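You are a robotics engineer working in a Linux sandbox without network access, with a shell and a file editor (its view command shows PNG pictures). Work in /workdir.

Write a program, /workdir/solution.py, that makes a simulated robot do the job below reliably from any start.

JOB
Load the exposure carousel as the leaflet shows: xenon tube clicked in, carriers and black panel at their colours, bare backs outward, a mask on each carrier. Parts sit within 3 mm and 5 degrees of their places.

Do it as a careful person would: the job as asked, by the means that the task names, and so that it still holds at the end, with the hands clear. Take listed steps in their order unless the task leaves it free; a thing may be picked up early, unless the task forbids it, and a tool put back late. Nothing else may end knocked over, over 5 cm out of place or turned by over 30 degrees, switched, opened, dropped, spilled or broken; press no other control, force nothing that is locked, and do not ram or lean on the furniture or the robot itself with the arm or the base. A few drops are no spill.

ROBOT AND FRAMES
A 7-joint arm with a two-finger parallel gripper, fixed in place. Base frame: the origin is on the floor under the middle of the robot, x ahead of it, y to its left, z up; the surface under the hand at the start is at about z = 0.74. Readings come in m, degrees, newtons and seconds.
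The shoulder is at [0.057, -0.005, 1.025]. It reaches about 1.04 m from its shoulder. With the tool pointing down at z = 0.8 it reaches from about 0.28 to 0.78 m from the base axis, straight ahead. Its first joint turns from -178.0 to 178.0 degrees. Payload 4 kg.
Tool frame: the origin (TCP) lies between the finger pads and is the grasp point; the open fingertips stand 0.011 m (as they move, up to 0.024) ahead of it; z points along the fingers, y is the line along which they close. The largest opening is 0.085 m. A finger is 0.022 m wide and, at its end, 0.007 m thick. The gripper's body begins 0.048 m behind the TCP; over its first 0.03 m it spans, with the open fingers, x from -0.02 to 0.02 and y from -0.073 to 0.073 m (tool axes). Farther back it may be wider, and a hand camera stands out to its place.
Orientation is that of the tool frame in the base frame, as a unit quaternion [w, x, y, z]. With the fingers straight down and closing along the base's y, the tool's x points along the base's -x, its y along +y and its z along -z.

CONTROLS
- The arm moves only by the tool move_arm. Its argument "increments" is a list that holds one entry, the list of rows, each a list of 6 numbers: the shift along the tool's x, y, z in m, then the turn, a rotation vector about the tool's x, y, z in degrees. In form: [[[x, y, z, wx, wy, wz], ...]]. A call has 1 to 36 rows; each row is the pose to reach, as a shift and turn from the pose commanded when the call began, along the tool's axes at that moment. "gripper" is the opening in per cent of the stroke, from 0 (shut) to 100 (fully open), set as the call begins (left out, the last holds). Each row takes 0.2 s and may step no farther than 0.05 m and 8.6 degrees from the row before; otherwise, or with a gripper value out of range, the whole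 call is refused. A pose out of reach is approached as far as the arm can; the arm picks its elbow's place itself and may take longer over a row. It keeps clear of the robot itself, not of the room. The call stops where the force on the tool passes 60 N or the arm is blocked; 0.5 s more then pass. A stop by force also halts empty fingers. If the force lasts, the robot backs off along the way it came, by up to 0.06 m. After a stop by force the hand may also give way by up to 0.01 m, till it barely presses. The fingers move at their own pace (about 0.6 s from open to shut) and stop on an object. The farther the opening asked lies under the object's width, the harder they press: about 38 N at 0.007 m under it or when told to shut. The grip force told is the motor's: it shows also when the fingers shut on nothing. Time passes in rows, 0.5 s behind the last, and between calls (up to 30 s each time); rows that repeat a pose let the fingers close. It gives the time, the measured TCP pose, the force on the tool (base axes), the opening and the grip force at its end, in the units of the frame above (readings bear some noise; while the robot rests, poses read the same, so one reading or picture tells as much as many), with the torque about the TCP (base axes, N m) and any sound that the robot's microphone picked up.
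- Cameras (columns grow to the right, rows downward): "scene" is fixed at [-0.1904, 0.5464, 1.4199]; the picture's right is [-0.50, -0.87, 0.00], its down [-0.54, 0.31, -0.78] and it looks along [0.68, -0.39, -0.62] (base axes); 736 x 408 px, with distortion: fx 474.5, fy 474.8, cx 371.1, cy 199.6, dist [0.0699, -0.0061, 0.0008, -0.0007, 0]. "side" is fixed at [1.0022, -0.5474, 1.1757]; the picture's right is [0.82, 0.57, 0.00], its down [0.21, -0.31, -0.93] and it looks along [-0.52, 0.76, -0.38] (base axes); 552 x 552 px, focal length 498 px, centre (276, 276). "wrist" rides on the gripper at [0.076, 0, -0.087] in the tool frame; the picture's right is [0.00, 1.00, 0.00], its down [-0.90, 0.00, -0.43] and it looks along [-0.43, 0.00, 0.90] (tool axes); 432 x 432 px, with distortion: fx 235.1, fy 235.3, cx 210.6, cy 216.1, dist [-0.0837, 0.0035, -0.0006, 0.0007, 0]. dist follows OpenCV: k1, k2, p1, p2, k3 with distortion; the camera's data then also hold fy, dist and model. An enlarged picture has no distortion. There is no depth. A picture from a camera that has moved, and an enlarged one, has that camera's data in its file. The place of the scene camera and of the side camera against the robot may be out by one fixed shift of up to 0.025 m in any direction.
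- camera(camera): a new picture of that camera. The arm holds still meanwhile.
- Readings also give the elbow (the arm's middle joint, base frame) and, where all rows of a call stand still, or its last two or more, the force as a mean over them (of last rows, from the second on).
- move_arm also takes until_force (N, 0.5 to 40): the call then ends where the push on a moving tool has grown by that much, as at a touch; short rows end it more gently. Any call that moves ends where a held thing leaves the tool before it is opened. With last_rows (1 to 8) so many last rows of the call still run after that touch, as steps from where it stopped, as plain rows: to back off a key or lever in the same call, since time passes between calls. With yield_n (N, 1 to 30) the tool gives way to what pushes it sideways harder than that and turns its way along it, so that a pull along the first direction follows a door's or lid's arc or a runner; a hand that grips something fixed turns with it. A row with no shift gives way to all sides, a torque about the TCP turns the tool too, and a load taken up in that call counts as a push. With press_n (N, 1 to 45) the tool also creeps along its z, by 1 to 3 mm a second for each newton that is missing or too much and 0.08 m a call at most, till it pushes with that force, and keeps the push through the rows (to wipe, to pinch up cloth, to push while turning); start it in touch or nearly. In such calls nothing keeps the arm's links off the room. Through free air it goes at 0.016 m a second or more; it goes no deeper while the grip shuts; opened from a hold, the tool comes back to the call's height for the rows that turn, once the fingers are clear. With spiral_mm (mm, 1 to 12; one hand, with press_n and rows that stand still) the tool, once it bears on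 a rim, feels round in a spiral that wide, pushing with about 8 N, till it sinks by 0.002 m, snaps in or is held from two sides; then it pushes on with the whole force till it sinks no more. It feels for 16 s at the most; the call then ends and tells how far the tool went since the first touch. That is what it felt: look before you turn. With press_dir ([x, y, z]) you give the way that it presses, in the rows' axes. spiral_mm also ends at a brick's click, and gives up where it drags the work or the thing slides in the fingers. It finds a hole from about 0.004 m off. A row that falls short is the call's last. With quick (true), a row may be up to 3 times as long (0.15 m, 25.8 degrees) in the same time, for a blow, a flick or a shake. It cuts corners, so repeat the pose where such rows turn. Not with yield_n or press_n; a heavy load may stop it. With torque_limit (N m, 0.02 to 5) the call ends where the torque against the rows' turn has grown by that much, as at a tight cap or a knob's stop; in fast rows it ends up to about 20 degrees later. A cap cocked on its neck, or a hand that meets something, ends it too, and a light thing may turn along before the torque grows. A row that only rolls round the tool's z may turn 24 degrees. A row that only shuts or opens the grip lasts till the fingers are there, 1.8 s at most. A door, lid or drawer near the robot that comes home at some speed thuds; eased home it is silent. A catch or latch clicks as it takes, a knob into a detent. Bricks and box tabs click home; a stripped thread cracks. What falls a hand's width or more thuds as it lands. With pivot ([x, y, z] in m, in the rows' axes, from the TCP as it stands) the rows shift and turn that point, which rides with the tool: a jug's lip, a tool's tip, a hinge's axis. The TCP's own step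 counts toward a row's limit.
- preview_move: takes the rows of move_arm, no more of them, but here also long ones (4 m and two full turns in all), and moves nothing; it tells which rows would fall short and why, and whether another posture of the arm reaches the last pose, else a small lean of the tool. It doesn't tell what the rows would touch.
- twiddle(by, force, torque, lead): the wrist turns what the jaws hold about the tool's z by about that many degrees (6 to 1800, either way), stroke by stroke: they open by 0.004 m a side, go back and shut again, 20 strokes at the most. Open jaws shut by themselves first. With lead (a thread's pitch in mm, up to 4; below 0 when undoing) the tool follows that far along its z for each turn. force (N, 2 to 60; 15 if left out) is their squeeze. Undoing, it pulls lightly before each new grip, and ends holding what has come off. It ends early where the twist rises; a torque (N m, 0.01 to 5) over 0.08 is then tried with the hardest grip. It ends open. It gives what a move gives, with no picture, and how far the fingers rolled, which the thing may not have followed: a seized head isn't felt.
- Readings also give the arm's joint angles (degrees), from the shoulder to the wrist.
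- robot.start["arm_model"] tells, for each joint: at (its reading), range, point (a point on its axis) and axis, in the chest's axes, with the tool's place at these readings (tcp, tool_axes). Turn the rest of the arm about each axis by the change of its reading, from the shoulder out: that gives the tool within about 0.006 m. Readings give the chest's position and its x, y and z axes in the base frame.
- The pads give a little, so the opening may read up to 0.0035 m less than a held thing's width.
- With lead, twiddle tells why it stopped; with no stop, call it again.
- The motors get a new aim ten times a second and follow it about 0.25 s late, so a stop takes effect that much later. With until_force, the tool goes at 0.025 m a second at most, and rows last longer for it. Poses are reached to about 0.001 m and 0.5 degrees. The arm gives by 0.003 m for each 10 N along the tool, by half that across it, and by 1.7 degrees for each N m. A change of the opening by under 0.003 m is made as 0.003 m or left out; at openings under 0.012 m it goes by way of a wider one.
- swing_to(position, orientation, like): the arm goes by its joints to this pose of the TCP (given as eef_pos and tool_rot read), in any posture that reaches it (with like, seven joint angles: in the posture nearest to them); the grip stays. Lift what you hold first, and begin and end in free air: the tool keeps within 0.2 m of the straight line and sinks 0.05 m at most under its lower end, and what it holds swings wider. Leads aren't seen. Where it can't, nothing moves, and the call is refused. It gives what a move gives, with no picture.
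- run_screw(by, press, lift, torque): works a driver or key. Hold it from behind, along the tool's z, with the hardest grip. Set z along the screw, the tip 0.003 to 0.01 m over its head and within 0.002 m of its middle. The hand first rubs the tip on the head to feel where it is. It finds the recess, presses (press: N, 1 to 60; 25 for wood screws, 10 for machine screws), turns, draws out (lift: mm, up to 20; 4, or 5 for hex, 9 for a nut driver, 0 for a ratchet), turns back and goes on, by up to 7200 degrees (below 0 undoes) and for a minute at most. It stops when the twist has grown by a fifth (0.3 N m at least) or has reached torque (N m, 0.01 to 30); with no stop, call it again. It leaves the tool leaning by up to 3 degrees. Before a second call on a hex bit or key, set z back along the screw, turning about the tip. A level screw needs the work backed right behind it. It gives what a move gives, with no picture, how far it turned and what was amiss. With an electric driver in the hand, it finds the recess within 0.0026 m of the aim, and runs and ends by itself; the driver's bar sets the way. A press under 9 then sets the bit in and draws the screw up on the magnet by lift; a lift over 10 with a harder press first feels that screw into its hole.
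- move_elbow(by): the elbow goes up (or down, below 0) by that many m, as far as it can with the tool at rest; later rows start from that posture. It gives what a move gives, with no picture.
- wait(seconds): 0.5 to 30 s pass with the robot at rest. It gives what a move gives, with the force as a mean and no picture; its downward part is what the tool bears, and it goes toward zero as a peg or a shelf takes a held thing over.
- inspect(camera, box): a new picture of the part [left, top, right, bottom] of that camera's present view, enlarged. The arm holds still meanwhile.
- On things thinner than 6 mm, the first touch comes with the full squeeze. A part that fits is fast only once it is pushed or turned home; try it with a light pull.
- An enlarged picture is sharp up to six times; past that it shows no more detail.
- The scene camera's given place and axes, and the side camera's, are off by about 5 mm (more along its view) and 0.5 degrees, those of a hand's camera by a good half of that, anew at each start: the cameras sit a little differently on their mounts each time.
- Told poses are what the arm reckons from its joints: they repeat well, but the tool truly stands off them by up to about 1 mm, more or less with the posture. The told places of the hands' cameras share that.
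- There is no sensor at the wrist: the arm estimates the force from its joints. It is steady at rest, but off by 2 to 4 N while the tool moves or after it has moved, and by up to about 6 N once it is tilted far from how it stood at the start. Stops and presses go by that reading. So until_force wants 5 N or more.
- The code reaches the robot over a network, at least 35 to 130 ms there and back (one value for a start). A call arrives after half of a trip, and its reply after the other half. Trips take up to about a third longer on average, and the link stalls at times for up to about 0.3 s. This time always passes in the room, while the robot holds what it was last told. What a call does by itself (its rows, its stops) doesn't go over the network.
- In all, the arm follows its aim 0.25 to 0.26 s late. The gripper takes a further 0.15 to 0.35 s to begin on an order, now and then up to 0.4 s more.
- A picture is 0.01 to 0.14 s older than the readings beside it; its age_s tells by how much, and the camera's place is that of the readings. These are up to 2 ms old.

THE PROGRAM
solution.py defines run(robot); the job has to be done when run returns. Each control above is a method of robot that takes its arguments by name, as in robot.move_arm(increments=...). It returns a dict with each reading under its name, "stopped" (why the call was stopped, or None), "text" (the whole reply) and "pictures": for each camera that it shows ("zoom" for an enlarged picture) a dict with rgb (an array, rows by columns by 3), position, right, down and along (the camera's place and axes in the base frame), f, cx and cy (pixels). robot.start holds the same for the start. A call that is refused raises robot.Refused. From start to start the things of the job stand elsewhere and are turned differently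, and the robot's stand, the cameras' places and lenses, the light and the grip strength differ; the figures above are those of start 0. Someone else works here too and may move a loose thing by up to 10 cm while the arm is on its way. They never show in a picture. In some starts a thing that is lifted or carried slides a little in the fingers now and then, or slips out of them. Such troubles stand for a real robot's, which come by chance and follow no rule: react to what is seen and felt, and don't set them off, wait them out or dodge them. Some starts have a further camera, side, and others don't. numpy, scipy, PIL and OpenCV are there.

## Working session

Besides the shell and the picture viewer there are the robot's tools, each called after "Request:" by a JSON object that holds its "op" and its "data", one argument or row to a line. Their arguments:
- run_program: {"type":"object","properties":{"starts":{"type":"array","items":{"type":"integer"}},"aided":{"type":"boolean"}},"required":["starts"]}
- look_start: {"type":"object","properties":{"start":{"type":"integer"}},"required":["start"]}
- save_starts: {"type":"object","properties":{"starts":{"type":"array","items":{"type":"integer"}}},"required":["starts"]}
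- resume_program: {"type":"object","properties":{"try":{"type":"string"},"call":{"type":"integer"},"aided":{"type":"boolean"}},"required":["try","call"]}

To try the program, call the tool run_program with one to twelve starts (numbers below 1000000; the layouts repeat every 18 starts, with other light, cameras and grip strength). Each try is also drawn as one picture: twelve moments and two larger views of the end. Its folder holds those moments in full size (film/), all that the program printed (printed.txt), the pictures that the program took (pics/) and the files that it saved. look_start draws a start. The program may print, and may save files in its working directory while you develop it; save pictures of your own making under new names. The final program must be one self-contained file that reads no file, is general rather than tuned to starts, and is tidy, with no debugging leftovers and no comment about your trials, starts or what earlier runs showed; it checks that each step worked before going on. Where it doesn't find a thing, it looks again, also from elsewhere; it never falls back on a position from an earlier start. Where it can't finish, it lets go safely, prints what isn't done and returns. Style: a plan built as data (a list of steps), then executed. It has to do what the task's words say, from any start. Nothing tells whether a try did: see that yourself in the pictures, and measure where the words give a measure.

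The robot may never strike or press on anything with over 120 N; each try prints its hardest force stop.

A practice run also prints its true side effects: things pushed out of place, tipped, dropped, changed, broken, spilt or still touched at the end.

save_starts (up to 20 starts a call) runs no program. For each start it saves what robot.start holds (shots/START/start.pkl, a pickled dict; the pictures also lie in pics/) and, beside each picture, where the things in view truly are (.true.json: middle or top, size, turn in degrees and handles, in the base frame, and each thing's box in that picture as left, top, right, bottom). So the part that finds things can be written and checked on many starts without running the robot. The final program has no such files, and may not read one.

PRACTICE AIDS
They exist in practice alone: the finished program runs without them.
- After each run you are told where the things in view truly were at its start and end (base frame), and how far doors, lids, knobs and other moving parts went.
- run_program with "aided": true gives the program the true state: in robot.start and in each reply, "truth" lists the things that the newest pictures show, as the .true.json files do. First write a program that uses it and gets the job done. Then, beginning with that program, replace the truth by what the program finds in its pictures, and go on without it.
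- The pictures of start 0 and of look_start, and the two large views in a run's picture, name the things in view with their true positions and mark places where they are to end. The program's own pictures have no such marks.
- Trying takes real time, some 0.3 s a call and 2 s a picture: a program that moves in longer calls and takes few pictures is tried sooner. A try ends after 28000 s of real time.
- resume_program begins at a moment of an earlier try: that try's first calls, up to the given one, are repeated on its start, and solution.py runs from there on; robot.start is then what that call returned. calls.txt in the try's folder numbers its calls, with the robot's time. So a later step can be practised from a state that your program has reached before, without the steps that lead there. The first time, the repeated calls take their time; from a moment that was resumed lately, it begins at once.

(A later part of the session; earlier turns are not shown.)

```bash
cd /workdir; cat src/g_job.py
```

```text
# ---------------------------------------------------------------- the hand camera

class Camera:
    """Takes enlarged pictures of chosen points."""

    def __init__(self, robot, arm):
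        self.robot, self.arm = robot, arm
        self.lens = robot.start["pictures"]["wrist"]
        self.size = self.lens["rgb"].shape[0]
        self.mount = np.eye(4)

    def pixels(self, tool, points):
        """Where points show in the whole picture, and how far off they are."""
        local = (carry(inverse(tool), points) - CAMERA_AT) @ CAMERA_AXES.T
        flat = np.clip(local[:, :2] / np.maximum(local[:, 2:], 1e-3), -1.3, 1.3)
        bent = flat * (1 + self.lens["dist"][0] * np.sum(flat ** 2, axis=1, keepdims=True))
        return bent * self.lens["f"] + [self.lens["cx"], self.lens["cy"]], local[:, 2]

    def zoom(self, box):
        picture = self.robot.inspect(camera="wrist", box=[int(edge) for edge in box])["pictures"]["zoom"]
        return View(picture, self.mount, [(self.arm.tool, hand_boxes(self.arm.opening)[:-2])])

    def look(self, points, margin):
        pixels, depths = self.pixels(self.arm.tool, points)
        half = np.ptp(pixels, axis=0).max() / 2 + margin / max(depths.min(), 0.05) * self.lens["f"]
        half = np.clip(half, self.size / 12, self.size / 2)
        middle = np.clip((pixels.min(axis=0) + pixels.max(axis=0)) / 2, half, self.size - half)
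        return self.zoom(np.r_[middle - half, middle + half])

    def pose_at(self, eye, yaw, tilt):
        """The tool's pose that brings the camera to eye, or as near to it as the arm safely can."""
        turned = pointing_down(yaw, tilt)
        return self.arm.raised(shift(*eye - turned[:3, :3] @ CAMERA_AT) @ turned, TRAVEL_Z)

    def look_from(self, eye, points, margin):
        """Bring the camera to eye, turned in the handiest way that shows the points, and look."""
        def cost(tool):
            pixels = self.pixels(tool, points)[0] / self.size
            blind = np.mean(((pixels < 0.04) | (pixels > (0.96, 0.62))).any(axis=1))
            return (20 * blind + 60 * length(carry(tool, CAMERA_AT) - eye) + min(self.arm.strain(tool), 50)
                    + angle_between(tool[:3, 0], self.arm.tool[:3, 0]) / 90 + slant(tool) / 30)

        tools = [min((self.pose_at(eye, yaw, tilt) for tilt in (0, 12, 24)), key=cost) for yaw in range(0, 360, 20)]
        for tool in sorted(tools, key=cost)[:6:2]:
            with suppress(Trouble):
                self.arm.travel(tool)
                break
        return self.look(points, margin)

    def look_round(self, points, margin, first, offset, height):
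        """Four pictures of the points, from four sides."""
        spot = points.mean(axis=0)
        azimuth = bearing(spot - self.arm.shoulder) + first
        return [self.look_from([*(spot + offset * heading(azimuth + side))[:2], TABLE_Z + height], points, margin)
                for side in (0, 90, 180, 270)]

    def overlook(self, azimuth, radius, height=0.5):
        """A wide picture from high above, that far out from the shoulder."""
        eye = [*(self.arm.shoulder + radius * heading(azimuth))[:2], TABLE_Z + height]
        self.arm.travel(self.pose_at(eye, azimuth, 25), TABLE_Z + 0.3)
        return self.zoom(np.array([0.17, 0.0, 0.83, 0.66]) * self.size)


# ---------------------------------------------------------------- the job

CALIBRATION = [  # the camera's yaw, height, setback and sidestep, and the tool's tilt
    (-120, 0.27, 0.02, 0.0, 0), (-120, 0.38, 0.10, 0.05, 0), (-40, 0.27, -0.03, 0.0, 25), (-40, 0.26, 0.09, -0.04, 0),
    (40, 0.38, 0.03, 0.0, 10), (40, 0.26, 0.08, 0.04, 0), (120, 0.27, 0.02, 0.0, 0), (120, 0.30, 0.10, -0.05, 0)]
SURVEYS = [  # azimuth from the carousel and distance from the shoulder
    [(42, 0.38), (30, 0.50), (18, 0.36), (5, 0.50), (-8, 0.36), (-20, 0.52), (-31, 0.36), (-43, 0.48)],
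    [(-55, 0.40), (-36, 0.56), (-20, 0.30), (-10, 0.58), (8, 0.30), (22, 0.58), (34, 0.30), (52, 0.48)]]
NUDGES = [[(0, 0)], [(0, 0), (0, 1.2), (0, -1.2)], [(1.5, 0), (-1.5, 0), (0, 2.2), (0, -2.2), (2.8, 0), (-2.8, 0)]]
SEARCH_RADIUS = 0.18
TRIES, GOES = 7, 3      # moves in one go at a step, and goes at it


class Job:
    def __init__(self, robot):
        self.robot, self.arm = robot, Arm(robot)
        self.camera, self.bench = Camera(robot, self.arm), Bench(self.arm)
        self.held = None        # the pose of the held part in the tool's frame
        self.dismissed = []     # names and places of things that a close look did not bear out

    # -------- getting to know the bench

    def find_carousel(self):
        scene = self.robot.start["pictures"]["scene"]
        aim = scene["position"] + scene["along"] * (TABLE_Z - scene["position"][2]) / scene["along"][2]
        for offset, radius in product((0, -22, 22, -44, 44, -66, 66), (0.42, 0.55)):
            view = self.camera.overlook(bearing(aim - self.arm.shoulder) + offset, radius)
            carousel = spot_carousel([view], TABLE_Z + PLATE)
            if carousel is not None and self.measure_carousel(carousel):
                return
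        raise Trouble("the carousel is not in sight")

    def measure_carousel(self, carousel):
        """Look at it from all round; that also shows how the camera sits on the hand."""
        centre, views = carousel[:3, 3], []
        for yaw, height, setback, sidestep, tilt in CALIBRATION:
            yaw += bearing(centre - self.arm.shoulder)
            eye = centre + height * UP + setback * heading(yaw) + sidestep * heading(yaw + 90)
            self.arm.travel(self.camera.pose_at(eye, yaw, tilt))
            self.robot.wait(seconds=0.5)
            views.append(self.camera.look(carry(carousel, round_shell(PLATE_RADIUS, 0)), 0.01))
        carousel, mount, agreed = calibrate(views, carousel)
        labels, mismatch = name_colours([colour_at(views, carry(carousel, label_points(i))) for i in range(7)])
        if agreed < 0.7 or mismatch > 0.6:
            return False
        self.bench.carousel, self.bench.labels, self.camera.mount = carousel, labels, mount
        return True

    def find_rack(self, views):
        """Find the rack by its coloured carriers; the black panel and the tube have the other places."""
        bench, level = self.bench, TABLE_Z + PLATE
        found = {name: seek_standing(Evidence(views, name), CARRIER, bench.carousel[:3, 3], 0.6, level)[:1] for name in HUES}
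        found = {name: best[0][1] for name, best in found.items() if best and best[0][0] > 0.5}
        bench.rack = fit_rack(list(found.values()))
        if bench.rack is None:
            return False
        pockets = bench.pockets()
        for name, frame in found.items():
            gaps = [length(pocket[:3, 3] - frame[:3, 3]) for pocket in pockets]
            if min(gaps) < 0.015:
                bench.loose(name)[0].frame = pockets.pop(int(np.argmin(gaps)))
        black = Evidence(views, "black").match(HEAD_STENCIL, np.array(pockets))
        bench.loose("black")[0].frame = pockets[black.argmax()]
        bench.loose("tube")[0].frame = bench.rack @ shift(*RACK_TUBE)
        return True

    def take_stock(self):
        """Look the bench over, if need be from other places too, for the rack and the parts that stand about."""
        bench, views = self.bench, []
        azimuth = bearing(bench.carousel[:3, 3] - self.arm.shoulder)
        for survey in SURVEYS:
            views += [self.camera.overlook(azimuth + offset, radius) for offset, radius in survey]
            if bench.rack is not None or self.find_rack(views):
                for name in ("cylinder", "cover", "mask"):
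                    self.find_standing(name, views)
            if all(part.frame is not None for part in bench.parts):
                return
        if bench.rack is None:
            raise Trouble("the rack is not in sight")

    def find_standing(self, name, views):
        bench, kind = self.bench, KINDS[name]
        for score, frame in seek_standing(Evidence(views, name), kind, bench.carousel[:3, 3], 0.55, TABLE_Z):
            middle = carry(frame, kind.height / 2 * UP)
            taken = any(length(middle - part.middle()) < 0.025 for part in bench.parts if part.frame is not None)
            if bench.lost(name) and score > (0.35 if kind is CYLINDER else 0.5) and not (taken or bench.on_fixture(middle, 0.005)):
                bench.lost(name)[0].frame = frame
                bench.stood.append(middle)

    def candidates(self, part, views, seeds):
        """Scores and poses for a lost part, best first. Lying flat counts for a pose, and having led nowhere against it."""
        bench, kind, evidence = self.bench, part.kind, self.bench.evidence(part, views)
        found = [(score, kind.rolled_level(frame)) for score, frame in refine(evidence, kind, seeds)]
        flat = np.array([bench.set_flat(kind, frame) for _, frame in found])
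        flat, scores = climb(lambda frames: evidence.fits(kind, frames, 0.001), flat, kind.pivot, SLIDE / 4)
        ranked = []
        for score, frame in [*found, *zip(scores + 0.03, flat)]:
            middle = carry(frame, kind.height / 2 * UP)
            letdowns = sum(name == part.name and length(place - middle) < 0.02 for name, place in self.dismissed)
            if bench.could_be(part, frame):
                ranked.append((score - 0.04 * letdowns, frame))
        return sorted(ranked, key=lambda candidate: -candidate[0])

    def take_note(self, views):
        """Follow the rack, which may have slid, and the carriers in holders, which may have been tipped."""
        bench = self.bench
        if sum(view.shows(carry(bench.rack, lattice(*RACK_HALF, 0.03))).mean() for view in views) > 1:
            rack, support = fit_edges(views, rack_outline, bench.rack, ways(0.014, 0.014, yaw=5))
            if support > 0.2 and max(length(carry(rack, (x, 0, 0)) - carry(bench.rack, (x, 0, 0))) for x in (-0.1, 0.1)) > 0.0035:
                bench.shift_rack(rack)
        for part in bench.parts:
            if part.kind is CARRIER and bench.in_holder(part, bench.holders()):
                part.frame = tipped(views, part)
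                part.step = part.step if part.upright() else None

    def look_over(self, spot):
        views = self.camera.look_round(circle(SEARCH_RADIUS, TABLE_Z + 0.02, 12, spot)[:, :3], 0.0, 45, 0.10, 0.34)
        self.take_note(views)
        return views

    def search(self, part, step):
        """Look for a lost part: first round where it was last, then farther and farther off."""
        bench, kind, best = self.bench, part.kind, (part.kind.sure - 0.07, None)
        for spot in bench.beat(part.last if part.last is not None else bench.carousel[:3, 3] - PLATE * UP):
            views = self.look_over(spot)
            seeds = seek_fallen(bench.evidence(part, views), kind, spot, SEARCH_RADIUS)
            found = self.candidates(part, views, seeds + bench.niches(part, step))
            leads = distinct([frame for _, frame in found], np.array([score for score, _ in found]), kind.height / 2 * UP, 0.05)
            for _, lead in [lead for lead in leads[:3] if lead[0] > kind.sure - 0.16]:
                close = self.camera.look_round(carry(lead, kind.shell), 0.025, 0, 0.13, 0.28)
                near = [frame for _, frame in found if length(frame[:3, 3] - lead[:3, 3]) < 0.07]
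                best = max([best] + self.candidates(part, close + views[::2], near * 3)[:1], key=lambda candidate: candidate[0])
                if best[0] > kind.sure:
                    break
            if best[0] > kind.sure:
                break
        part.frame = best[1]

    # -------- taking a part

    def examine(self, grip):
        """Measure the part from close by, with the hand already turned for the grip."""
        arm, part, kind = self.arm, grip.part, grip.part.kind
        level, views = inverse(part.frame) @ shift(*part.middle()), []
        if part.upright():
            outline, search = kind.outline, ways(0.009, 0.009, yaw=23 if kind is COVER else 0 if kind.round else 10)
        else:
            outline, search = kind.contour, ways(0.005, 0.005, yaw=4, about=level)
        roomy = clearance(part.approach(part.frame @ grip.hold, grip.width, 0.018), STROKE, self.bench.obstacles(part)) > 0.005
        arm.open(STROKE if roomy else grip.opening)
        for over in (True, False):
            tool, shell = part.approach(part.frame @ grip.hold, grip.width, 0.018), part.shell()
            if over:
                tool = shift(*0.7 * (part.middle() - carry(tool, CAMERA_AT))[:2]) @ tool
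            arm.travel(arm.raised(tool, TRAVEL_Z + overhang(tool, arm.opening) if over else 0))
            views.append(self.camera.look(shell[shell[:, 2] > shell[:, 2].max() - 0.04], 0.015 if over else 0.008))
            frame, support = fit_edges(views, outline, part.frame, search, ways(z=0.0005, about=level))
            if support > 0.3:
                part.frame = frame
        if min(support, fit_edges(views[1:], outline, part.frame, ways(0.002, 0.002, about=level))[1]) <= 0.3:
            raise Astray("it is not where it was seen")

    def pick(self, grip):
        arm, part, tool = self.arm, grip.part, grip.part.frame @ grip.hold
        above = part.approach(tool, grip.width, 0.004)
        arm.open(grip.opening)
        arm.descend([above])
        arm.settle(above)
        if not arm.line(tool, 0.005, until_force=8) and arm.tool[2, 3] > tool[2, 3] + 0.003:
            arm.line(above)
            raise Trouble("something is in the way of the fingers")
        arm.settle(tool)
        if not arm.close_on(grip.width):
            arm.open(grip.opening)
            arm.line(above)
            raise Astray("the fingers did not close on it")
        self.held, arm.sounds = inverse(grip.hold), ""

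    def drag(self, drag):
        arm = self.arm
        arm.open(0)
        arm.travel(shift(z=0.012) @ drag.tool)
        arm.line(shift(z=-0.005) @ drag.tool, 0.003, until_force=6)
        if arm.tool[2, 3] > drag.tool[2, 3] + 0.005:
            raise Trouble("something is in the way of the fingers")
        arm.line(shift(*drag.way) @ arm.aim, 0.006, press_n=10, press_dir=(-arm.aim[2, :3]).tolist())
        drag.part.lose(drag.part.middle() + drag.way)
        arm.rise(TRAVEL_Z)

    # -------- setting it down

    def bring(self, part, tool):
        """Carry the held part to a pose of the tool, no higher than the things on the way call for."""
        arm, tool = self.arm, self.arm.raised(tool, 0)
        turned = arm.turning(tool)[0]
        body = np.vstack([hand_points(arm.opening), carry(self.held, part.kind.shell)])
        body = np.vstack([body @ turned(share).T for share in np.linspace(0, 1, 7)])
        corners = self.bench.route(part, body, arm.aim[:3, 3], tool[:3, 3])
        arm.rise(corners[0, 2])
        corners[0] = arm.aim[:3, 3]
        if arm.thread(corners, tool):
            arm.descend([tool])
        else:
            arm.travel(tool, self.bench.obstacles(part)[:, 2].max() + 2 * BERTH - body[:, 2].min())

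    def measure_hold(self, grip, views):
        """Find how the part sits in the fingers, taking it to have slid no more than the views call for."""
        kind, fits = grip.part.kind, []
        pads, quarter = grip.pads, (kind.height - kind.holds[0] + PAD) / 4
        for doubt, drop, x, z, pitch in ((0.0, 0, 0.0015, 0, 0), (0.06, 0, 0.0015, 0.01, 0), (0.08, 3 * quarter, 0.0015, quarter, 0),
                                         (0.12, 0, 0.006, 0.01, 5), (0.14, 3 * quarter, 0.006, quarter, 5),
                                         (0.16, 0, 0.005, 0.005, 12)):
            frame, support = fit_edges(views, kind.outline, self.arm.tool @ self.held @ shift(z=-drop),
                                       ways(x=x, z=z, pitch=pitch, about=pads),
                                       ways(y=0.001, z=0.0005 * (not z), roll=0.5, pitch=0.5 * (not pitch), yaw=1, about=pads))
            fits.append((support - doubt, frame))
        support, frame = max(fits, key=lambda fit: fit[0])
        if support > 0.35:
            self.held = inverse(self.arm.tool) @ frame
            grip.hold = inverse(self.held)

    def take_aim(self, move):
        """Look at the held part and at its guide. Returns the pose to go for."""
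        arm, place, part, kind = self.arm, move.place, move.grip.part, move.grip.part.kind
        shell = carry(arm.tool @ self.held, kind.shell)
        mouth = carry(shift(z=place.mouth) @ place.frame, kind.shell[kind.shell[:, 2] < 0.001])
        views = [self.camera.look(shell, 0.008),
                 self.camera.look(np.vstack([shell[shell[:, 2] < shell[:, 2].min() + 0.005], mouth]), 0.012)]
        for view in views:
            view.blockers += self.bench.blockers(part, *[other for other in self.bench.parts if place.guide and other.frame is place.guide[1]])
        self.measure_hold(move.grip, views)
        if place.guide is None:
            return place.frame
        outline, base, search = place.guide
        for view in views:
            view.blockers.append((arm.tool @ self.held, kind.box))
        seen, support = fit_edges(views[1:] if place.final else views, outline, base, search)
        return seen @ inverse(base) @ place.frame if support > 0.35 else place.frame

    def lower(self, goal, height, step, force=7):
        """Lower the held part to that height over goal, or until it touches. Returns the height it got to."""
        arm = self.arm
        arm.line(shift(z=height + goal[2, 3] - (arm.aim @ self.held)[2, 3]) @ arm.aim, step, until_force=force)
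        return (arm.tool @ self.held)[2, 3] - goal[2, 3]

    def enter(self, goal, move):
        """Try to get the part into its guide and down. If it does not go, draw it out again."""
        arm, mouth = self.arm, move.place.mouth
        entry = shift(z=mouth + 0.004) @ goal @ inverse(self.held)
        if arm.spare(entry) < -0.012:
            raise Trouble("held like that, it can not be brought to its place")
        if not (arm.line(shift(z=0.005) @ entry, 0.005, until_force=8) and arm.line(entry, 0.005, until_force=8)):
            arm.line(shift(z=0.005) @ arm.aim)
            return False
        arm.settle(entry, self.held[:3, 3])
        height = self.lower(goal, max(mouth - 0.016, -0.003), 0.002)
        for force in (7, 14):
            if move.release + 0.004 < height < mouth - 0.006:
                height = self.lower(goal, move.release or -0.003, 0.003, force)
        if height < move.release + 0.004:
            return True
        arm.line(entry, 0.01)
        return False

    def set_in(self, move):
        """Carry the held part to its place and lower it, into its guide if there is one. Returns its pose."""
        arm, place, part = self.arm, move.place, move.grip.part
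        watch = shift(z=place.mouth + 0.025) @ place.frame @ inverse(self.held)
        if part.kind is MASK and place.final:
            watch = shift(*-0.05 * heading(bearing(watch[:3, 0]))) @ watch
        self.bring(part, watch)
        for nudges in NUDGES:
            goal = self.take_aim(move)
            if not place.guide:
                arm.line(shift(z=0.025) @ goal @ inverse(self.held))
                self.lower(goal, -0.003, 0.003)
                return goal
            if any(self.enter(goal @ shift(x / 1000, y / 1000), move) for x, y in nudges):
                return goal
            arm.line(arm.raised(watch, 0))
        raise Trouble("it does not go into its guide")

    def put(self, move):
        """Bring the held part to its place and let go. A carrier that only leans there is set straight."""
        arm, part, goal = self.arm, move.grip.part, move.place.frame
        offset = inverse(goal) @ arm.tool @ self.held
        if part.kind is CARRIER and length(offset[:3, 3]) < 0.005 and offset[1, 1] > 0.98:
            arm.line(shift(z=0.002) @ goal @ inverse(self.held), 0.003, until_force=15)
            self.lower(goal, -0.002, 0.002)
        else:
            goal = self.set_in(move)
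        if part.kind is TUBE and move.place.final:
            self.click_in(goal)
        arm.open(move.grip.width + RELEASE_GAP)
        part.frame, self.held = goal, None
        arm.rise(TRAVEL_Z)

    def click_in(self, goal):
        """Push the tube home: first by the grip, then with shut fingers on its cap."""
        arm = self.arm

        def clicked():
            return "snap" in arm.sounds or "click" in arm.sounds

        for force in (14, 22):
            if not clicked():
                self.lower(goal, -0.012, 0.001, force)
        if clicked():
            return
        cap = goal[:3, 3] + TUBE.height * UP
        press = shift(*cap + (fingertip(0) + 0.005) * UP) @ pointing_down(bearing(arm.tool[:3, 0]))
        arm.open(2 * TUBE.half[0] + RELEASE_GAP)
        arm.rise(press[2, 3] + 0.01)
        arm.line(press)
        arm.open(0)
        arm.settle(press)
        arm.line(shift(z=-0.025) @ arm.aim, 0.001, until_force=32)
        for force in (38, 45):
            if not clicked():
                arm.run_rows([arm.aim] * 6, press_n=force)
        arm.rise(press[2, 3] + 0.01)
        if not clicked():
            raise Trouble("the tube did not click")

    def look_at_seat(self, part, seat):
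        """The pose of a part that should be in that seat; None if from two sides it is not seen there, the right way round."""
        kind = part.kind
        outward = bearing(self.arm.tool[:3, 0] if kind.round else seat[:3, 3] - self.bench.carousel[:3, 3])
        search = ways(0.003, 0.001, roll=LEAN + 1) if kind is CARRIER else ways(0.003, 0.003, yaw=23 * (kind is COVER))
        for sidestep in (0, 50):
            eye = seat[:3, 3] + 0.07 * heading(outward + sidestep)
            view = self.camera.look_from([*eye[:2], TABLE_Z + 0.28], carry(seat, kind.shell), 0.008)
            view.blockers += self.bench.blockers(part)
            frame, support = fit_edges([view], kind.outline, seat, search, ways(z=0.0005))
            if support > 0.3 and length(frame[:3, 3] - seat[:3, 3]) < 0.0035 and (kind is not CARRIER or right_way(view, part, frame)):
                return frame
        return None

    def confirm(self, part, seat, step):
        """Whether the part is in the step's seat. The step is then done, unless the part leans there."""
        frame = self.look_at_seat(part, seat)
        if frame is not None:
            part.frame, part.step = (seat, step) if angle_between(frame[:3, 2], UP) < 1.7 else (frame, None)
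        return frame is not None

    # -------- the steps

    def let_go(self):
        """Open fingers that press on something, and take the hand up."""
        if self.arm.holding or self.arm.squeeze > 3:
            self.arm.open(self.arm.opening + RELEASE_GAP)
        self.held = None
        self.arm.rise(TRAVEL_Z)

    def put_back(self, grip):
        """Empty the hand: the held part goes to a stand, or else is lowered onto the bench until it touches."""
        arm, bench, part = self.arm, self.bench, grip.part
        with suppress(Trouble):
            move = bench.best_move([grip], bench.stands(part))
            if move and move.cost - grip.cost < RISK:
                return self.put(move)
        with suppress(Trouble):
            for place in bench.free_places(part, pose((arm.tool @ self.held)[:3, :3]), 360)[:1] if arm.holding else []:
                self.set_in(Move(grip, place, 0.0, 0.0))
        part.lose(arm.tool[:3, 3])
        self.let_go()

    def transfer(self, move, step):
        part = move.grip.part
        part.frame, part.step = part.frame @ move.grip.flip, None
        self.examine(move.grip)
        self.pick(move.grip)
        self.put(move)
        if move.place.final and not self.confirm(part, move.place.frame, step):
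            raise Astray("it is not at its seat")

    def make(self, move, step):
        """Make one move. After a mishap the hand is emptied, and the part counts as lost unless it was put down."""
        arm, dragged = self.arm, isinstance(move, Drag)
        part = move.part if dragged else move.grip.part
        try:
            self.drag(move) if dragged else self.transfer(move, step)
        except Trouble as trouble:
            print(f"The {part.name}: {trouble}; looking again.")
            if arm.holding:
                self.put_back(move.grip)
                self.look_over(move.place.frame[:3, 3])
                return
            if isinstance(trouble, Astray):
                self.dismissed.append((part.name, part.middle()))
            elif self.held is None:
                self.bench.bumps.append(move.tool if dragged else part.frame @ move.grip.hold)
            part.lose(part.middle() if self.held is None else arm.tool[:3, 3])
            self.let_go()

    def recover(self, step):
        """Search for the step's lost parts. One may turn out to have dropped into its seat."""
        for part in self.bench.lost(step.part):
            self.search(part, step)
            seat = None if part.frame is None or part.kind is TUBE else self.bench.seat_at(part, step)
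            if seat is not None:
                self.confirm(part, seat, step)

    def perform(self, step):
        """Bring one part to its seat; after a mishap, look again and go on from what is there."""
        while self.bench.ready(step):
            if step.moves >= TRIES * (step.failures + 1):
                raise Trouble(f"the {step.part} did not get to its seat")
            step.moves += 1
            self.recover(step)
            if self.bench.ready(step):
                self.make(self.bench.next_move(step), step)

    def execute(self, plan):
        """Work through the open steps. One that fails gets another go, with a fresh look, after the others of its kind."""
        bench = self.bench
        while steps := bench.due(plan):
            step = min(steps, key=lambda step: step.failures)
            for part in bench.loose(step.part):
                if step.failures and part.frame is not None and not part.upright():
                    part.lose(part.middle())
            try:
                self.perform(step)
            except Trouble:
                step.failures += 1
                if step.failures == GOES:
                    raise

    def review(self):
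        """Check the carousel once more, and open the steps again that have come undone."""
        for part in sorted(self.bench.parts, key=lambda part: bearing(part.middle() - self.bench.carousel[:3, 3])):
            if part.kind in (COVER, CARRIER, MASK) and not self.confirm(part, part.frame, part.step):
                part.lose(part.middle())


def make_plan(bench):
    """The leaflet's steps; the slots are filled from the far side toward the rack, which keeps the way clear."""
    def nearness(colour):
        return -length(bench.slot(colour)[:3, 3] - bench.rack[:3, 3])

    return [Step("tube", mouth=SOCKET_TOP),
            Step("cylinder", mouth=RING_TOP),
            Step("cover", seat=CYLINDER.height - COVER_PLUG, mouth=CYLINDER.height),
            *[Step(colour, colour, mouth=SLOT_TOP) for colour in sorted(COLOURS, key=nearness)],
            *[Step("mask", colour, seat=SLOT_TOP, mouth=CARRIER.height) for colour in HUES]]


def run(robot):
    job, plan = Job(robot), []
    try:
        job.find_carousel()
        job.take_stock()
        plan = make_plan(job.bench)
        job.execute(plan)
        job.review()
        job.execute(plan)
        print("The carousel is loaded.")
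    except (Trouble, robot.Refused) as trouble:
        left = "; ".join(map(str, job.bench.open_steps(plan)))
        print(f"Stopped: {trouble}. Not done: {left or 'the loading'}.")
    job.arm.rise(TRAVEL_Z + 0.08)
```

```bash
cd /workdir; cat src/f_bench.py
```

```text
# ---------------------------------------------------------------- what is where, and how to move it

@dataclass(eq=False)
class Step:
    """One part goes to its seat."""
    part: str
    slot: str = None            # the colour of its slot; None is the centre
    seat: float = 0.0           # the height of its foot over the plate at the end
    mouth: float = 0.0          # and where it enters its guide
    moves: int = 0
    failures: int = 0

    def __str__(self):
        return f"{self.part} to the {self.slot} slot" if self.slot else f"{self.part} to the centre"


@dataclass(eq=False)
class Place:
    """A pose in which a part may be put down."""
    frame: np.ndarray
    cost: float = 0.0
    mouth: float = 0.0          # how far above it the part enters a guide
    guide: tuple = None         # outline and pose of what to aim by, and how far from there to look for it
    final: bool = False


@dataclass(eq=False)
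class Grip:
    part: Part
    flip: np.ndarray            # the end of the part that counts as its top
    hold: np.ndarray            # the tool's pose in the frame of the part
    pads: np.ndarray            # the frame of the pinch
    width: float
    opening: float
    cost: float


@dataclass(eq=False)
class Move:
    grip: Grip
    place: Place
    release: float              # how far above its place the part is let go
    cost: float


@dataclass(eq=False)
class Drag:
    """Shut fingers, pressed on a lying part, draw it along."""
    part: Part
    tool: np.ndarray
    way: np.ndarray
    cost: float


RELEASE_GAP = 0.007
DETOUR = 22                     # the cost of putting a part down, or of dragging it, on the way
RISK = 200                      # the cost of a move in which the hand may well brush something


def crowding(gap):
    """The cost of a small gap between the hand and other things."""
    return np.inf if gap < -0.003 else np.interp(gap, (0.0008, 0.0025, 0.006), (16, 3.5, 0)) + RISK * (gap < 0.0008)


def price(move):
    return move.cost if move else np.inf


def within(corners, points):
    """Which points lie over the area that the corners span."""
    return Delaunay(np.array(corners)[:, :2]).find_simplex(points[..., :2]) >= 0


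def headroom(things, body, places):
    """How high the TCP must be at each place for body (points about it) to clear the things, however it is turned."""
    spread = np.abs(on_plane(body))
    order = np.argsort(spread)
    under = np.minimum.accumulate(body[order[::-1], 2])[::-1]
    heights = np.full(len(places), CARRY_Z - under[0])
    for top in np.arange(things[:, 2].max(), CARRY_Z - BERTH, -0.004):
        gaps = cKDTree(things[things[:, 2] > top - 0.004, :2]).query(places[:, :2], distance_upper_bound=0.3)[0]
        heights = np.maximum(heights, top + BERTH - np.interp(gaps - BERTH, spread[order], under, right=1.0))
    return heights


def rack_outline(eye):
    pocket = np.vstack([rectangle(SLOT_HALF[0] - inset, SLOT_HALF[1] - inset, SLOT_TOP, 6, 4) for inset in (0, 0.0025)])
    return np.vstack([carry_edges(shift(*place), pocket) for place in RACK_PLACES]
                     + [circle(radius, SOCKET_TOP, 24, RACK_TUBE) for radius in (0.010, SOCKET_RADIUS)])


class Bench:
    """The carousel, the rack and the parts, and the moves that the arm can make among them."""

    def __init__(self, arm):
        self.arm = arm
        self.parts = [Part(name) for name in ("tube", *COLOURS, "cylinder", "cover", *["mask"] * len(HUES))]
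        self.carousel = self.rack = None
        self.labels = []
        self.stood = []         # where parts were found standing on the bare bench
        self.bumps = []         # poses on the way to which the hand met something

    def loose(self, name=None):
        return [part for part in self.parts if part.step is None and name in (None, part.name)]

    def open_steps(self, plan):
        return [step for step in plan if all(part.step is not step for part in self.parts)]

    def due(self, plan):
        """The open steps that may be taken now: the first one, and the others with that kind of part."""
        steps = self.open_steps(plan)
        return [step for step in steps if KINDS[step.part] is KINDS[steps[0].part]]

    def ready(self, step):
        """Whether a step is open, and the carrier that a mask goes on is in place."""
        return bool(self.open_steps([step])) and not (step.part == "mask" and self.loose(step.slot))

    def lost(self, name):
        return [part for part in self.loose(name) if part.frame is None]

    def slot(self, colour):
        return self.carousel @ slot_frame(self.labels.index(colour))

    def pockets(self):
        return [self.rack @ shift(*place) for place in RACK_PLACES]

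    def holders(self):
        return [*map(self.slot, COLOURS), *self.pockets()]

    def in_holder(self, part, holders):
        return part.frame is not None and part.frame[2, 2] > 0.98 and any(
            length(part.frame[:3, 3] - holder[:3, 3]) < 0.005 for holder in holders)

    def shift_rack(self, rack):
        """Take the rack, with what stands in it, to be at that pose."""
        for part in self.parts:
            if self.in_holder(part, self.pockets() + [self.rack @ shift(*RACK_TUBE)]):
                part.frame = rack @ inverse(self.rack) @ part.frame
        self.rack = rack

    def blockers(self, *but):
        return [(part.frame, part.kind.box) for part in self.parts if part.frame is not None and part not in but]

    def on_fixture(self, points, margin=0.0):
        """Which points lie over the carousel or the rack."""
        return ((np.abs(on_plane(points - self.carousel[:3, 3])) < PLATE_RADIUS + margin)
                | (np.abs(carry(inverse(self.rack), points)[..., :2]) < np.array(RACK_HALF) + margin).all(axis=-1))

    def ground(self, front=-RACK_HALF[1]):
        """Points that span the area known to be bench, with the rack counted from that line backward."""
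        rack = carry(self.rack, list(product((-RACK_HALF[0], RACK_HALF[0]), (front, RACK_HALF[1]), [0])))
        return np.vstack([*self.stood, rack, carry(self.carousel, circle(PLATE_RADIUS, 0, 24)[:, :3])])

    def floor(self, points, margin):
        return TABLE_Z + PLATE * self.on_fixture(points, margin)

    def evidence(self, part, views):
        """What the views show of a lost part. The dark mouths of the holders say little about a dark one."""
        evidence = Evidence(views, part.name, Terrain(self.floor, self.obstacles(part)))
        if part.name in ("black", "mask"):
            for holder in self.holders():
                evidence.discount(carry(holder, box_shell(*SLOT_HALF, SLOT_TOP)))
        return evidence

    def set_flat(self, kind, frame):
        """The pose flat on the floor that is nearest to the given one."""
        pivot = carry(frame, kind.pivot)
        axis = max(np.vstack([frame[:3, :3].T, -frame[:3, :3].T]), key=lambda axis: axis[2])
        hinge = unit(np.cross(axis, UP)) * np.radians(angle_between(axis, UP))
        flat = shift(*pivot) @ twist(np.r_[0, 0, 0, hinge]) @ shift(*-pivot) @ frame
        shell = carry(flat, kind.shell)
        return shift(z=(self.floor(shell, -0.004) - shell[:, 2]).max()) @ flat

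    def could_be(self, part, frame):
        """Whether a pose is neither that of another such part nor inside of something."""
        middle = carry(frame, part.kind.height / 2 * UP)
        others = [other for other in self.parts if other.name == part.name and other.frame is not None]
        threaded = [other for other in self.parts if part.kind is MASK and other.kind is CARRIER and other.frame is not None
                    and length(carry(inverse(other.frame), middle)[:2]) < 0.004]
        with self.supposing(dict.fromkeys(threaded)):
            local = carry(inverse(frame), self.obstacles(part))
        inside = (np.abs(local - part.kind.box[0].mean(axis=0)) < np.diff(part.kind.box[0], axis=0) / 2 - 0.003).all(axis=1)
        if part.kind.round:
            inside &= np.abs(np.abs(on_plane(local)) / part.kind.half[0] - 0.68) < 0.1
        return inside.sum() < 6 and all(length(other.middle() - middle) > 0.012 for other in others)

    def beat(self, first):
        """Spots from which to search the bench, the nearest to the first one first."""
        spots = lattice(0.66, 0.66, 0.23) + first
        ground = np.vstack([self.ground() + 0.13 * heading(angle) for angle in range(0, 360, 45)])
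        spots = spots[within(ground, spots) & (np.abs(on_plane(spots - self.arm.shoulder)) < 0.85)]
        return [first, *sorted(spots, key=lambda spot: length(spot - first))]

    def obstacles(self, but=None):
        disc = lattice(PLATE_RADIUS, PLATE_RADIUS, 0.007)
        holder, socket = box_shell(*SLOT_HALF, SLOT_TOP), round_shell(SOCKET_RADIUS, SOCKET_TOP)
        points = [carry(self.carousel, disc[np.linalg.norm(disc, axis=1) < PLATE_RADIUS]),
                  carry(self.carousel, round_shell(PLATE_RADIUS, 0)), carry(self.rack, lattice(*RACK_HALF, 0.007)),
                  carry(self.carousel, socket), carry(self.rack @ shift(*RACK_TUBE), socket)]
        points += [carry(frame, holder) for frame in self.holders()]
        return np.vstack(points + [part.shell() for part in self.parts if part is not but and part.frame is not None])

    def seats(self, step):
        kind = KINDS[step.part]
        base = self.slot(step.slot) if step.slot else self.carousel
        guide = (carousel_outline, self.carousel, ways(0.003, 0.003))
        if kind is MASK:
            guide = (top_outline, next(part.frame for part in self.parts if part.name == step.slot), ways(0.003, 0.003, yaw=2))
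        yaws = range(0, 360, 15) if kind.round else (0, 180) if kind is MASK else (0,)
        return [Place(base @ standing((0, 0, step.seat), yaw), 0, step.mouth - step.seat, guide, True) for yaw in yaws]

    def free_places(self, part, rest, spin=30):
        """Places on the bare bench for a part that lies as rest has it, the roomiest first."""
        shell = carry(rest, part.kind.shell)
        rest, half = shift(*-shell.mean(axis=0)[:2], -shell[:, 2].min()) @ rest, np.ptp(shell[:, :2], axis=0) / 2
        things = cKDTree(self.obstacles(part)[:, :2])
        spots = lattice(0.45, 0.45, 0.015) + [*self.carousel[:2, 3], TABLE_Z]
        spots = spots[within(self.ground(), spots) & (things.query(spots[:, :2])[0] > half.min() + 0.01)]
        places = []
        for yaw in range(0, 360, spin):
            room = things.query((spots[:, None] + carry(turn("z", yaw), lattice(*half, 0.012)))[..., :2])[0].min(axis=1)
            roomy = distinct([standing(spot, yaw) @ rest for spot in spots], room, (0, 0, 0), 0.035)
            places += [Place(frame, DETOUR + 150 * max(0.0, 0.04 - room)) for room, frame in roomy[:10] if room > 0.011]
        return sorted(places, key=lambda place: place.cost)

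    def stands(self, part):
        """Places where a part can wait upright for a better grip."""
        guide = (rack_outline, self.rack, ways(0.008, 0.008, yaw=2))
        if part.kind is TUBE:
            return [Place(self.rack @ standing((*RACK_TUBE, 0), yaw), DETOUR, SOCKET_TOP, guide) for yaw in range(0, 360, 15)]
        if part.kind is CARRIER:
            return [Place(pocket @ turn("z", yaw), DETOUR, SLOT_TOP, guide)
                    for pocket in self.pockets() for yaw in (0, 180) if self.has_room(part, pocket, 0.004)]
        return self.free_places(part, np.eye(4))

    def niches(self, part, step):
        """Poses in its guides, at any depth, in which a lost part may have come to rest."""
        places = [place for place in self.seats(step) + self.stands(part) if place.guide]
        places = places[::24 if part.kind.round else 1]
        return [shift(z=height) @ place.frame for place in places for height in np.arange(0, place.mouth - 0.005, 0.012)]

    def seat_at(self, part, step):
        """The pose of the step's seat if the part has come to rest in it, else None."""
        ends = [(0, 0, 0), (0, 0, part.kind.height)] + [(0, 0.02, 0)] * (not part.kind.round)
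        for flip, seat in product(part.kind.flips, self.seats(step)):
            if np.linalg.norm(carry(part.frame @ flip, ends) - carry(seat.frame, ends), axis=1).max() < 0.005:
                return seat.frame
        return None

    def beds(self, part):
        """Places where a fallen part can be laid, on any of its sides, so that a slanted hand can stand it up."""
        kind, things, places = part.kind, self.obstacles(part), []
        for pads, width, _ in list(kind.pinches(True))[::3 if kind.round else 1]:
            for place in self.free_places(part, turn("y", -90) @ inverse(pads), 15):
                tool = place.frame @ grip_frame(pads, width, -45)
                place.cost += self.arm.strain(shift(z=0.04) @ tool)
                if np.isfinite(place.cost) and clearance(tool, width + RELEASE_GAP, things) > 0.002:
                    places.append(place)
        return places

    def has_room(self, part, frame, margin):
        """Whether nothing is in the way of a carrier that is to stand in a holder."""
        local = carry(inverse(frame), self.obstacles(part))
        low, high = part.kind.box[0] + [(-margin, -margin, SLOT_TOP + 0.002), (margin, margin, margin)]
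        return not ((local > low) & (local < high)).all(axis=1).any()

    def route(self, part, body, start, end):
        """The TCP's corners for carrying a part low and well over the bench, round tall things where it can, else over."""
        ground = self.ground(front=-0.008)
        stops = np.array(list(product(np.arange(-0.539, 0.9, 0.022), np.arange(-0.66, 0.66, 0.022), [0.0])))
        stops = carry(self.rack, stops)[:, :2]
        stops = stops[np.abs(on_plane(stops - start[:2])) + np.abs(on_plane(stops - end[:2])) < length((end - start)[:2]) + 0.14]
        stops = np.vstack([start[:2], end[:2], stops[within([*ground, start, end], stops)]])
        low, cell = stops.min(axis=0), 0.004
        grid = np.stack(np.meshgrid(*[np.arange(a, b + 2 * cell, cell) for a, b in zip(low, stops.max(axis=0))], indexing="ij"), axis=-1)
        needed = headroom(self.obstacles(part), body, grid.reshape(-1, 2)).reshape(grid.shape[:2])
        outside = ~within(ground, grid)
        lengths, heights, astray = np.abs(on_plane(stops[:, None] - stops)), 0.0, 0.0
        for share in np.linspace(0, 1, 50):
            cells = tuple(np.rint((stops[:, None] + share * (stops - stops[:, None]) - low) / cell).astype(int).T)
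            heights, astray = np.maximum(heights, needed[cells].T), astray + outside[cells].T / 50
        costs = np.where(lengths < 0.3, lengths * (1 + 60 * (heights - needed.min()) + 4 * astray) + 0.03, np.inf)
        toward_end, path = dijkstra(costs, indices=1, return_predecessors=True)[1], [0]
        while path[-1] != 1:
            path.append(toward_end[path[-1]])
        levels = np.r_[start[2], heights[path[:-1], path[1:]], end[2]]
        levels = np.minimum(np.maximum.accumulate(levels), np.maximum.accumulate(levels[::-1])[::-1])
        levels[-2] = max(levels[-2:])
        return np.array([(*stops[stop], level) for i, level in enumerate(levels[1:-1]) for stop in path[i:i + 2]])

    def wariness(self, tool):
        """The cost of going again where the hand has met something."""
        return DETOUR * sum(length(bump[:3, 3] - tool[:3, 3]) < 0.015 and abs(bump[:3, 1] @ tool[:3, 1]) > 0.9 for bump in self.bumps)

    def grips(self, part):
        """The ways to take a part from where it is."""
        kind, things = part.kind, self.obstacles(part)
        things = things[np.abs(on_plane(things - part.middle())) < 0.3]
        for flip, (pads, width, cost), tilt in product(kind.flips, kind.pinches(part.upright()), np.arange(-180, 180, 7.5)):
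            start, hold = part.frame @ flip, grip_frame(pads, width, tilt)
            tool = start @ hold
            if slant(tool) > 62 or clearance(hold, width + 0.008, kind.shell) < 0.003:
                continue
            cost += slant(tool) / 20 + abs(tilt) / 20 + self.wariness(tool) + self.arm.strain(tool)
            cost += self.arm.strain(shift(z=0.04) @ tool) + self.arm.lifting(tool)
            if not np.isfinite(cost):
                continue
            bite = PAD * abs(tool[2, 2]) + 0.011 * abs(tool[2, 0])
            options = []
            for back, gap in product((0.0, bite - 0.005, bite - 0.0026), (0.016, RELEASE_GAP)):
                eased = shift(z=back) @ tool
                room = min(clearance(eased, width + gap, things), lowest(eased, width) - TABLE_Z)
                if abs(tool[2, 1]) > 0.05:
                    room = min(room, clearance(part.approach(eased, width, 0.018), width + gap, things))
                options.append((crowding(room) + 700 * back + (gap < 0.01), back, gap))
                if room > 0.006:
                    break
            extra, back, gap = min(options)
            if np.isfinite(extra):
                yield Grip(part, flip, inverse(start) @ shift(z=back) @ tool, pads, width, width + gap, cost + extra)

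    def best_move(self, grips, places, best=None):
        """The cheapest pair of a grip and a place, unless the given move is cheaper."""
        least = min((place.cost for place in places), default=np.inf)
        things = {part: self.obstacles(part) for part in {grip.part for grip in grips}}
        for grip, place in product(sorted(grips, key=lambda grip: grip.cost), places):
            if grip.cost + least >= price(best):
                break
            tool = place.frame @ grip.hold
            if slant(tool) > 62:
                continue
            cost = grip.cost + place.cost + slant(tool) / 20 + self.arm.strain(shift(z=place.mouth + 0.015) @ tool)
            if cost < price(best):
                cost += self.arm.lifting(tool) + 12 * self.out_of_sight(grip, place)
            slides = place.final and grip.part.kind is MASK
            for release in np.arange(0.024, 0.075, 0.006) if slides else (0.0,):
                if cost + 150 * release >= price(best):
                    break
                last = shift(z=release) @ tool
                room = min(clearance(last, grip.width + RELEASE_GAP, things[grip.part]), lowest(last, grip.width) - TABLE_Z)
                total = cost + 150 * release + crowding(room)
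                if total < price(best):
                    best = Move(grip, place, release, total)
        return best

    def out_of_sight(self, grip, place):
        """Whether other parts would hide the foot of the held part from the camera, over its guide."""
        held = shift(z=place.mouth + 0.025) @ place.frame
        eye, foot = carry(held @ grip.hold, CAMERA_AT), held[None, :3, 3]
        return bool(place.guide) and any(hidden_by(*blocker, eye, foot)[0] for blocker in self.blockers(grip.part))

    def drags(self, part):
        """Ways to draw a part that lies about flat into the open, the most promising first."""
        kind, things, shell = part.kind, self.obstacles(part), part.shell()
        if abs(part.frame[2, 2 if kind is COVER else 1]) < 0.85:
            return
        things = things[np.abs(on_plane(things - part.middle())) < 0.35]
        above = things[things[:, 2] > shell[:, 2].min() + 0.003]
        nearest, tallest = cKDTree(above[:, :2]), cKDTree(np.vstack([things[things[:, 2] > CARRY_Z, :2], [0, 0]]))
        outline = carry(part.frame, kind.shell * (0.8, 1, 0.97) + 0.015 * kind.height * UP)
        borne, ends = within(outline, above), []
        axis = bearing(part.frame[:3, 2])
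        for angle in range(0, 360, 180 if kind in (TUBE, CYLINDER) else 10):
            for reach in np.arange(0.01, 0.115, 0.01):
                way = reach * heading(axis + angle)
                under = within(outline + way, above)
                if (under & ~borne).any() or not within(self.ground(), part.middle() + way):
                    break
                spots = (shell + way)[:, :2]
                room = np.minimum(nearest.query(spots)[0], 0.025).mean() + np.minimum(tallest.query(spots)[0], 0.1).mean() / 2
                ends += [(room - reach / 20, shift(*way))] * int(reach > 0.015)
        touches = []
        for spot, yaw, tilt in product(np.linspace(0.012, kind.height - 0.012, 1 + int(kind.height / 0.025)),
                                       range(0, 360, 30), (0, 20, -20, 40, -40)):
            tool = shift(*carry(part.frame, spot * UP) + min(kind.half[1], kind.height / 2) * UP) @ pointing_down(yaw, tilt)
            tool = shift(z=0.011 * abs(tool[2, 0])) @ tool @ shift(z=-fingertip(0))
            cost = abs(tilt) / 10 + self.wariness(tool) + self.arm.strain(tool) + self.arm.lifting(tool)
            if np.isfinite(cost) and clearance(tool, 0, things) > 0.003:
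                touches.append((cost, tool))
        for _, end in distinct([end for _, end in ends], np.array([room for room, _ in ends]), (0, 0, 0), 0.025):
            def skew(tool):
                lead = on_plane(carry(tool, fingertip(0) * UP) - part.middle()) / on_plane(unit(end[:3, 3]))
                return 200 * abs(lead.imag) + 100 * max(0.0, 0.01 - lead.real)

            for cost, tool in sorted(((cost + skew(tool), tool) for cost, tool in touches), key=lambda touch: touch[0]):
                if all(clearance(row, 0, things) > 0.003 and np.isfinite(self.arm.strain(row)) for row in between(tool, end @ tool, 0.012)):
                    yield Drag(part, tool, end[:3, 3], DETOUR + cost)
                    break

    @contextmanager
    def supposing(self, frames):
        """Let some parts be elsewhere for a while."""
        before = {part: part.frame for part in frames}
        for part in frames:
            part.frame = frames[part]
        yield
        for part in frames:
            part.frame = before[part]

    def cheapest(self, parts, step, halts):
        """The first move of the cheapest way to carry one of the parts to the step's seat, with the cost of the whole way, or None.

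        halts make the places where a part may be put down on the way, those nearest to the end first.
        """
        grips = {part: list(self.grips(part)) for part in parts}
        seats = [seat for seat in self.seats(step) if step.part not in COLOURS or self.has_room(parts[0], seat.frame, 0.001)]
        move = self.best_move(sum(grips.values(), []), seats)
        for level, part in product(range(len(halts)), parts):
            places = halts[level](part) if seats and grips[part] and price(move) > DETOUR * (level + 1) else []
            for _ in range(8):
                first = self.best_move(grips[part], places, move)
                if first is move:
                    break
                places.remove(first.place)
                with self.supposing({part: first.place.frame}):
                    rest = price(self.cheapest([part], step, halts[:level]))
                if first.cost + rest < price(move):
                    move = replace(first, cost=first.cost + rest)
                    if rest < DETOUR * (level + 1):
                        break
        return move

    def easiest(self, parts, step):
        """The first move of the cheapest way to the step's seat, which may begin with a drag, or None."""
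        halts = (self.stands, self.beds)
        move = self.cheapest(parts, step, halts)
        for part in parts if price(move) > 2 * DETOUR else []:
            for drag in islice(self.drags(part), 6):
                if drag.cost + DETOUR < price(move):
                    with self.supposing({part: self.set_flat(part.kind, shift(*drag.way) @ part.frame)}):
                        cost = drag.cost + price(self.cheapest([part], step, halts))
                    move = replace(drag, cost=cost) if cost < price(move) else move
        return move

    def clearing(self, part, step):
        """A move that takes a loaded carrier back to the rack, if without a few of them a fallen part can be got at."""
        masked = [other.step.slot for other in self.parts if other.kind is MASK and other.step] + [step.slot]
        near = [other for other in self.parts if other.kind is CARRIER and other.step and other.name not in masked
                and length(other.middle() - part.middle()) < 0.16]
        near.sort(key=lambda other: length(other.middle() - part.middle()))
        for group in [*combinations(near[:4], 1), *combinations(near[:4], 2), *combinations(near[:4], 3)]:
            with self.supposing(dict.fromkeys(group)):
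                helps = price(self.easiest([part], step)) < RISK
            move = self.best_move(list(self.grips(group[0])), self.stands(group[0])) if helps else None
            if price(move) < RISK:
                return move
        return None

    def next_move(self, step):
        """The next move for a step. A part that has fallen onto a fixture goes before its fellows; a risky move comes last."""
        parts = [part for part in self.loose(step.part) if part.frame is not None]
        if not parts:
            raise Trouble(f"the {step.part} is not in sight")
        for group in [[part] for part in parts if self.on_fixture(part.middle(), 0.04) and len(parts) > 1] + [parts]:
            move = self.easiest(group, step)
            if price(move) >= RISK:
                move = self.clearing(group[0], step) or move
            if price(move) < RISK:
                return move
        if not (move and step.failures):
            raise Trouble(f"no grip gets at the {step.part}")
        return move
```

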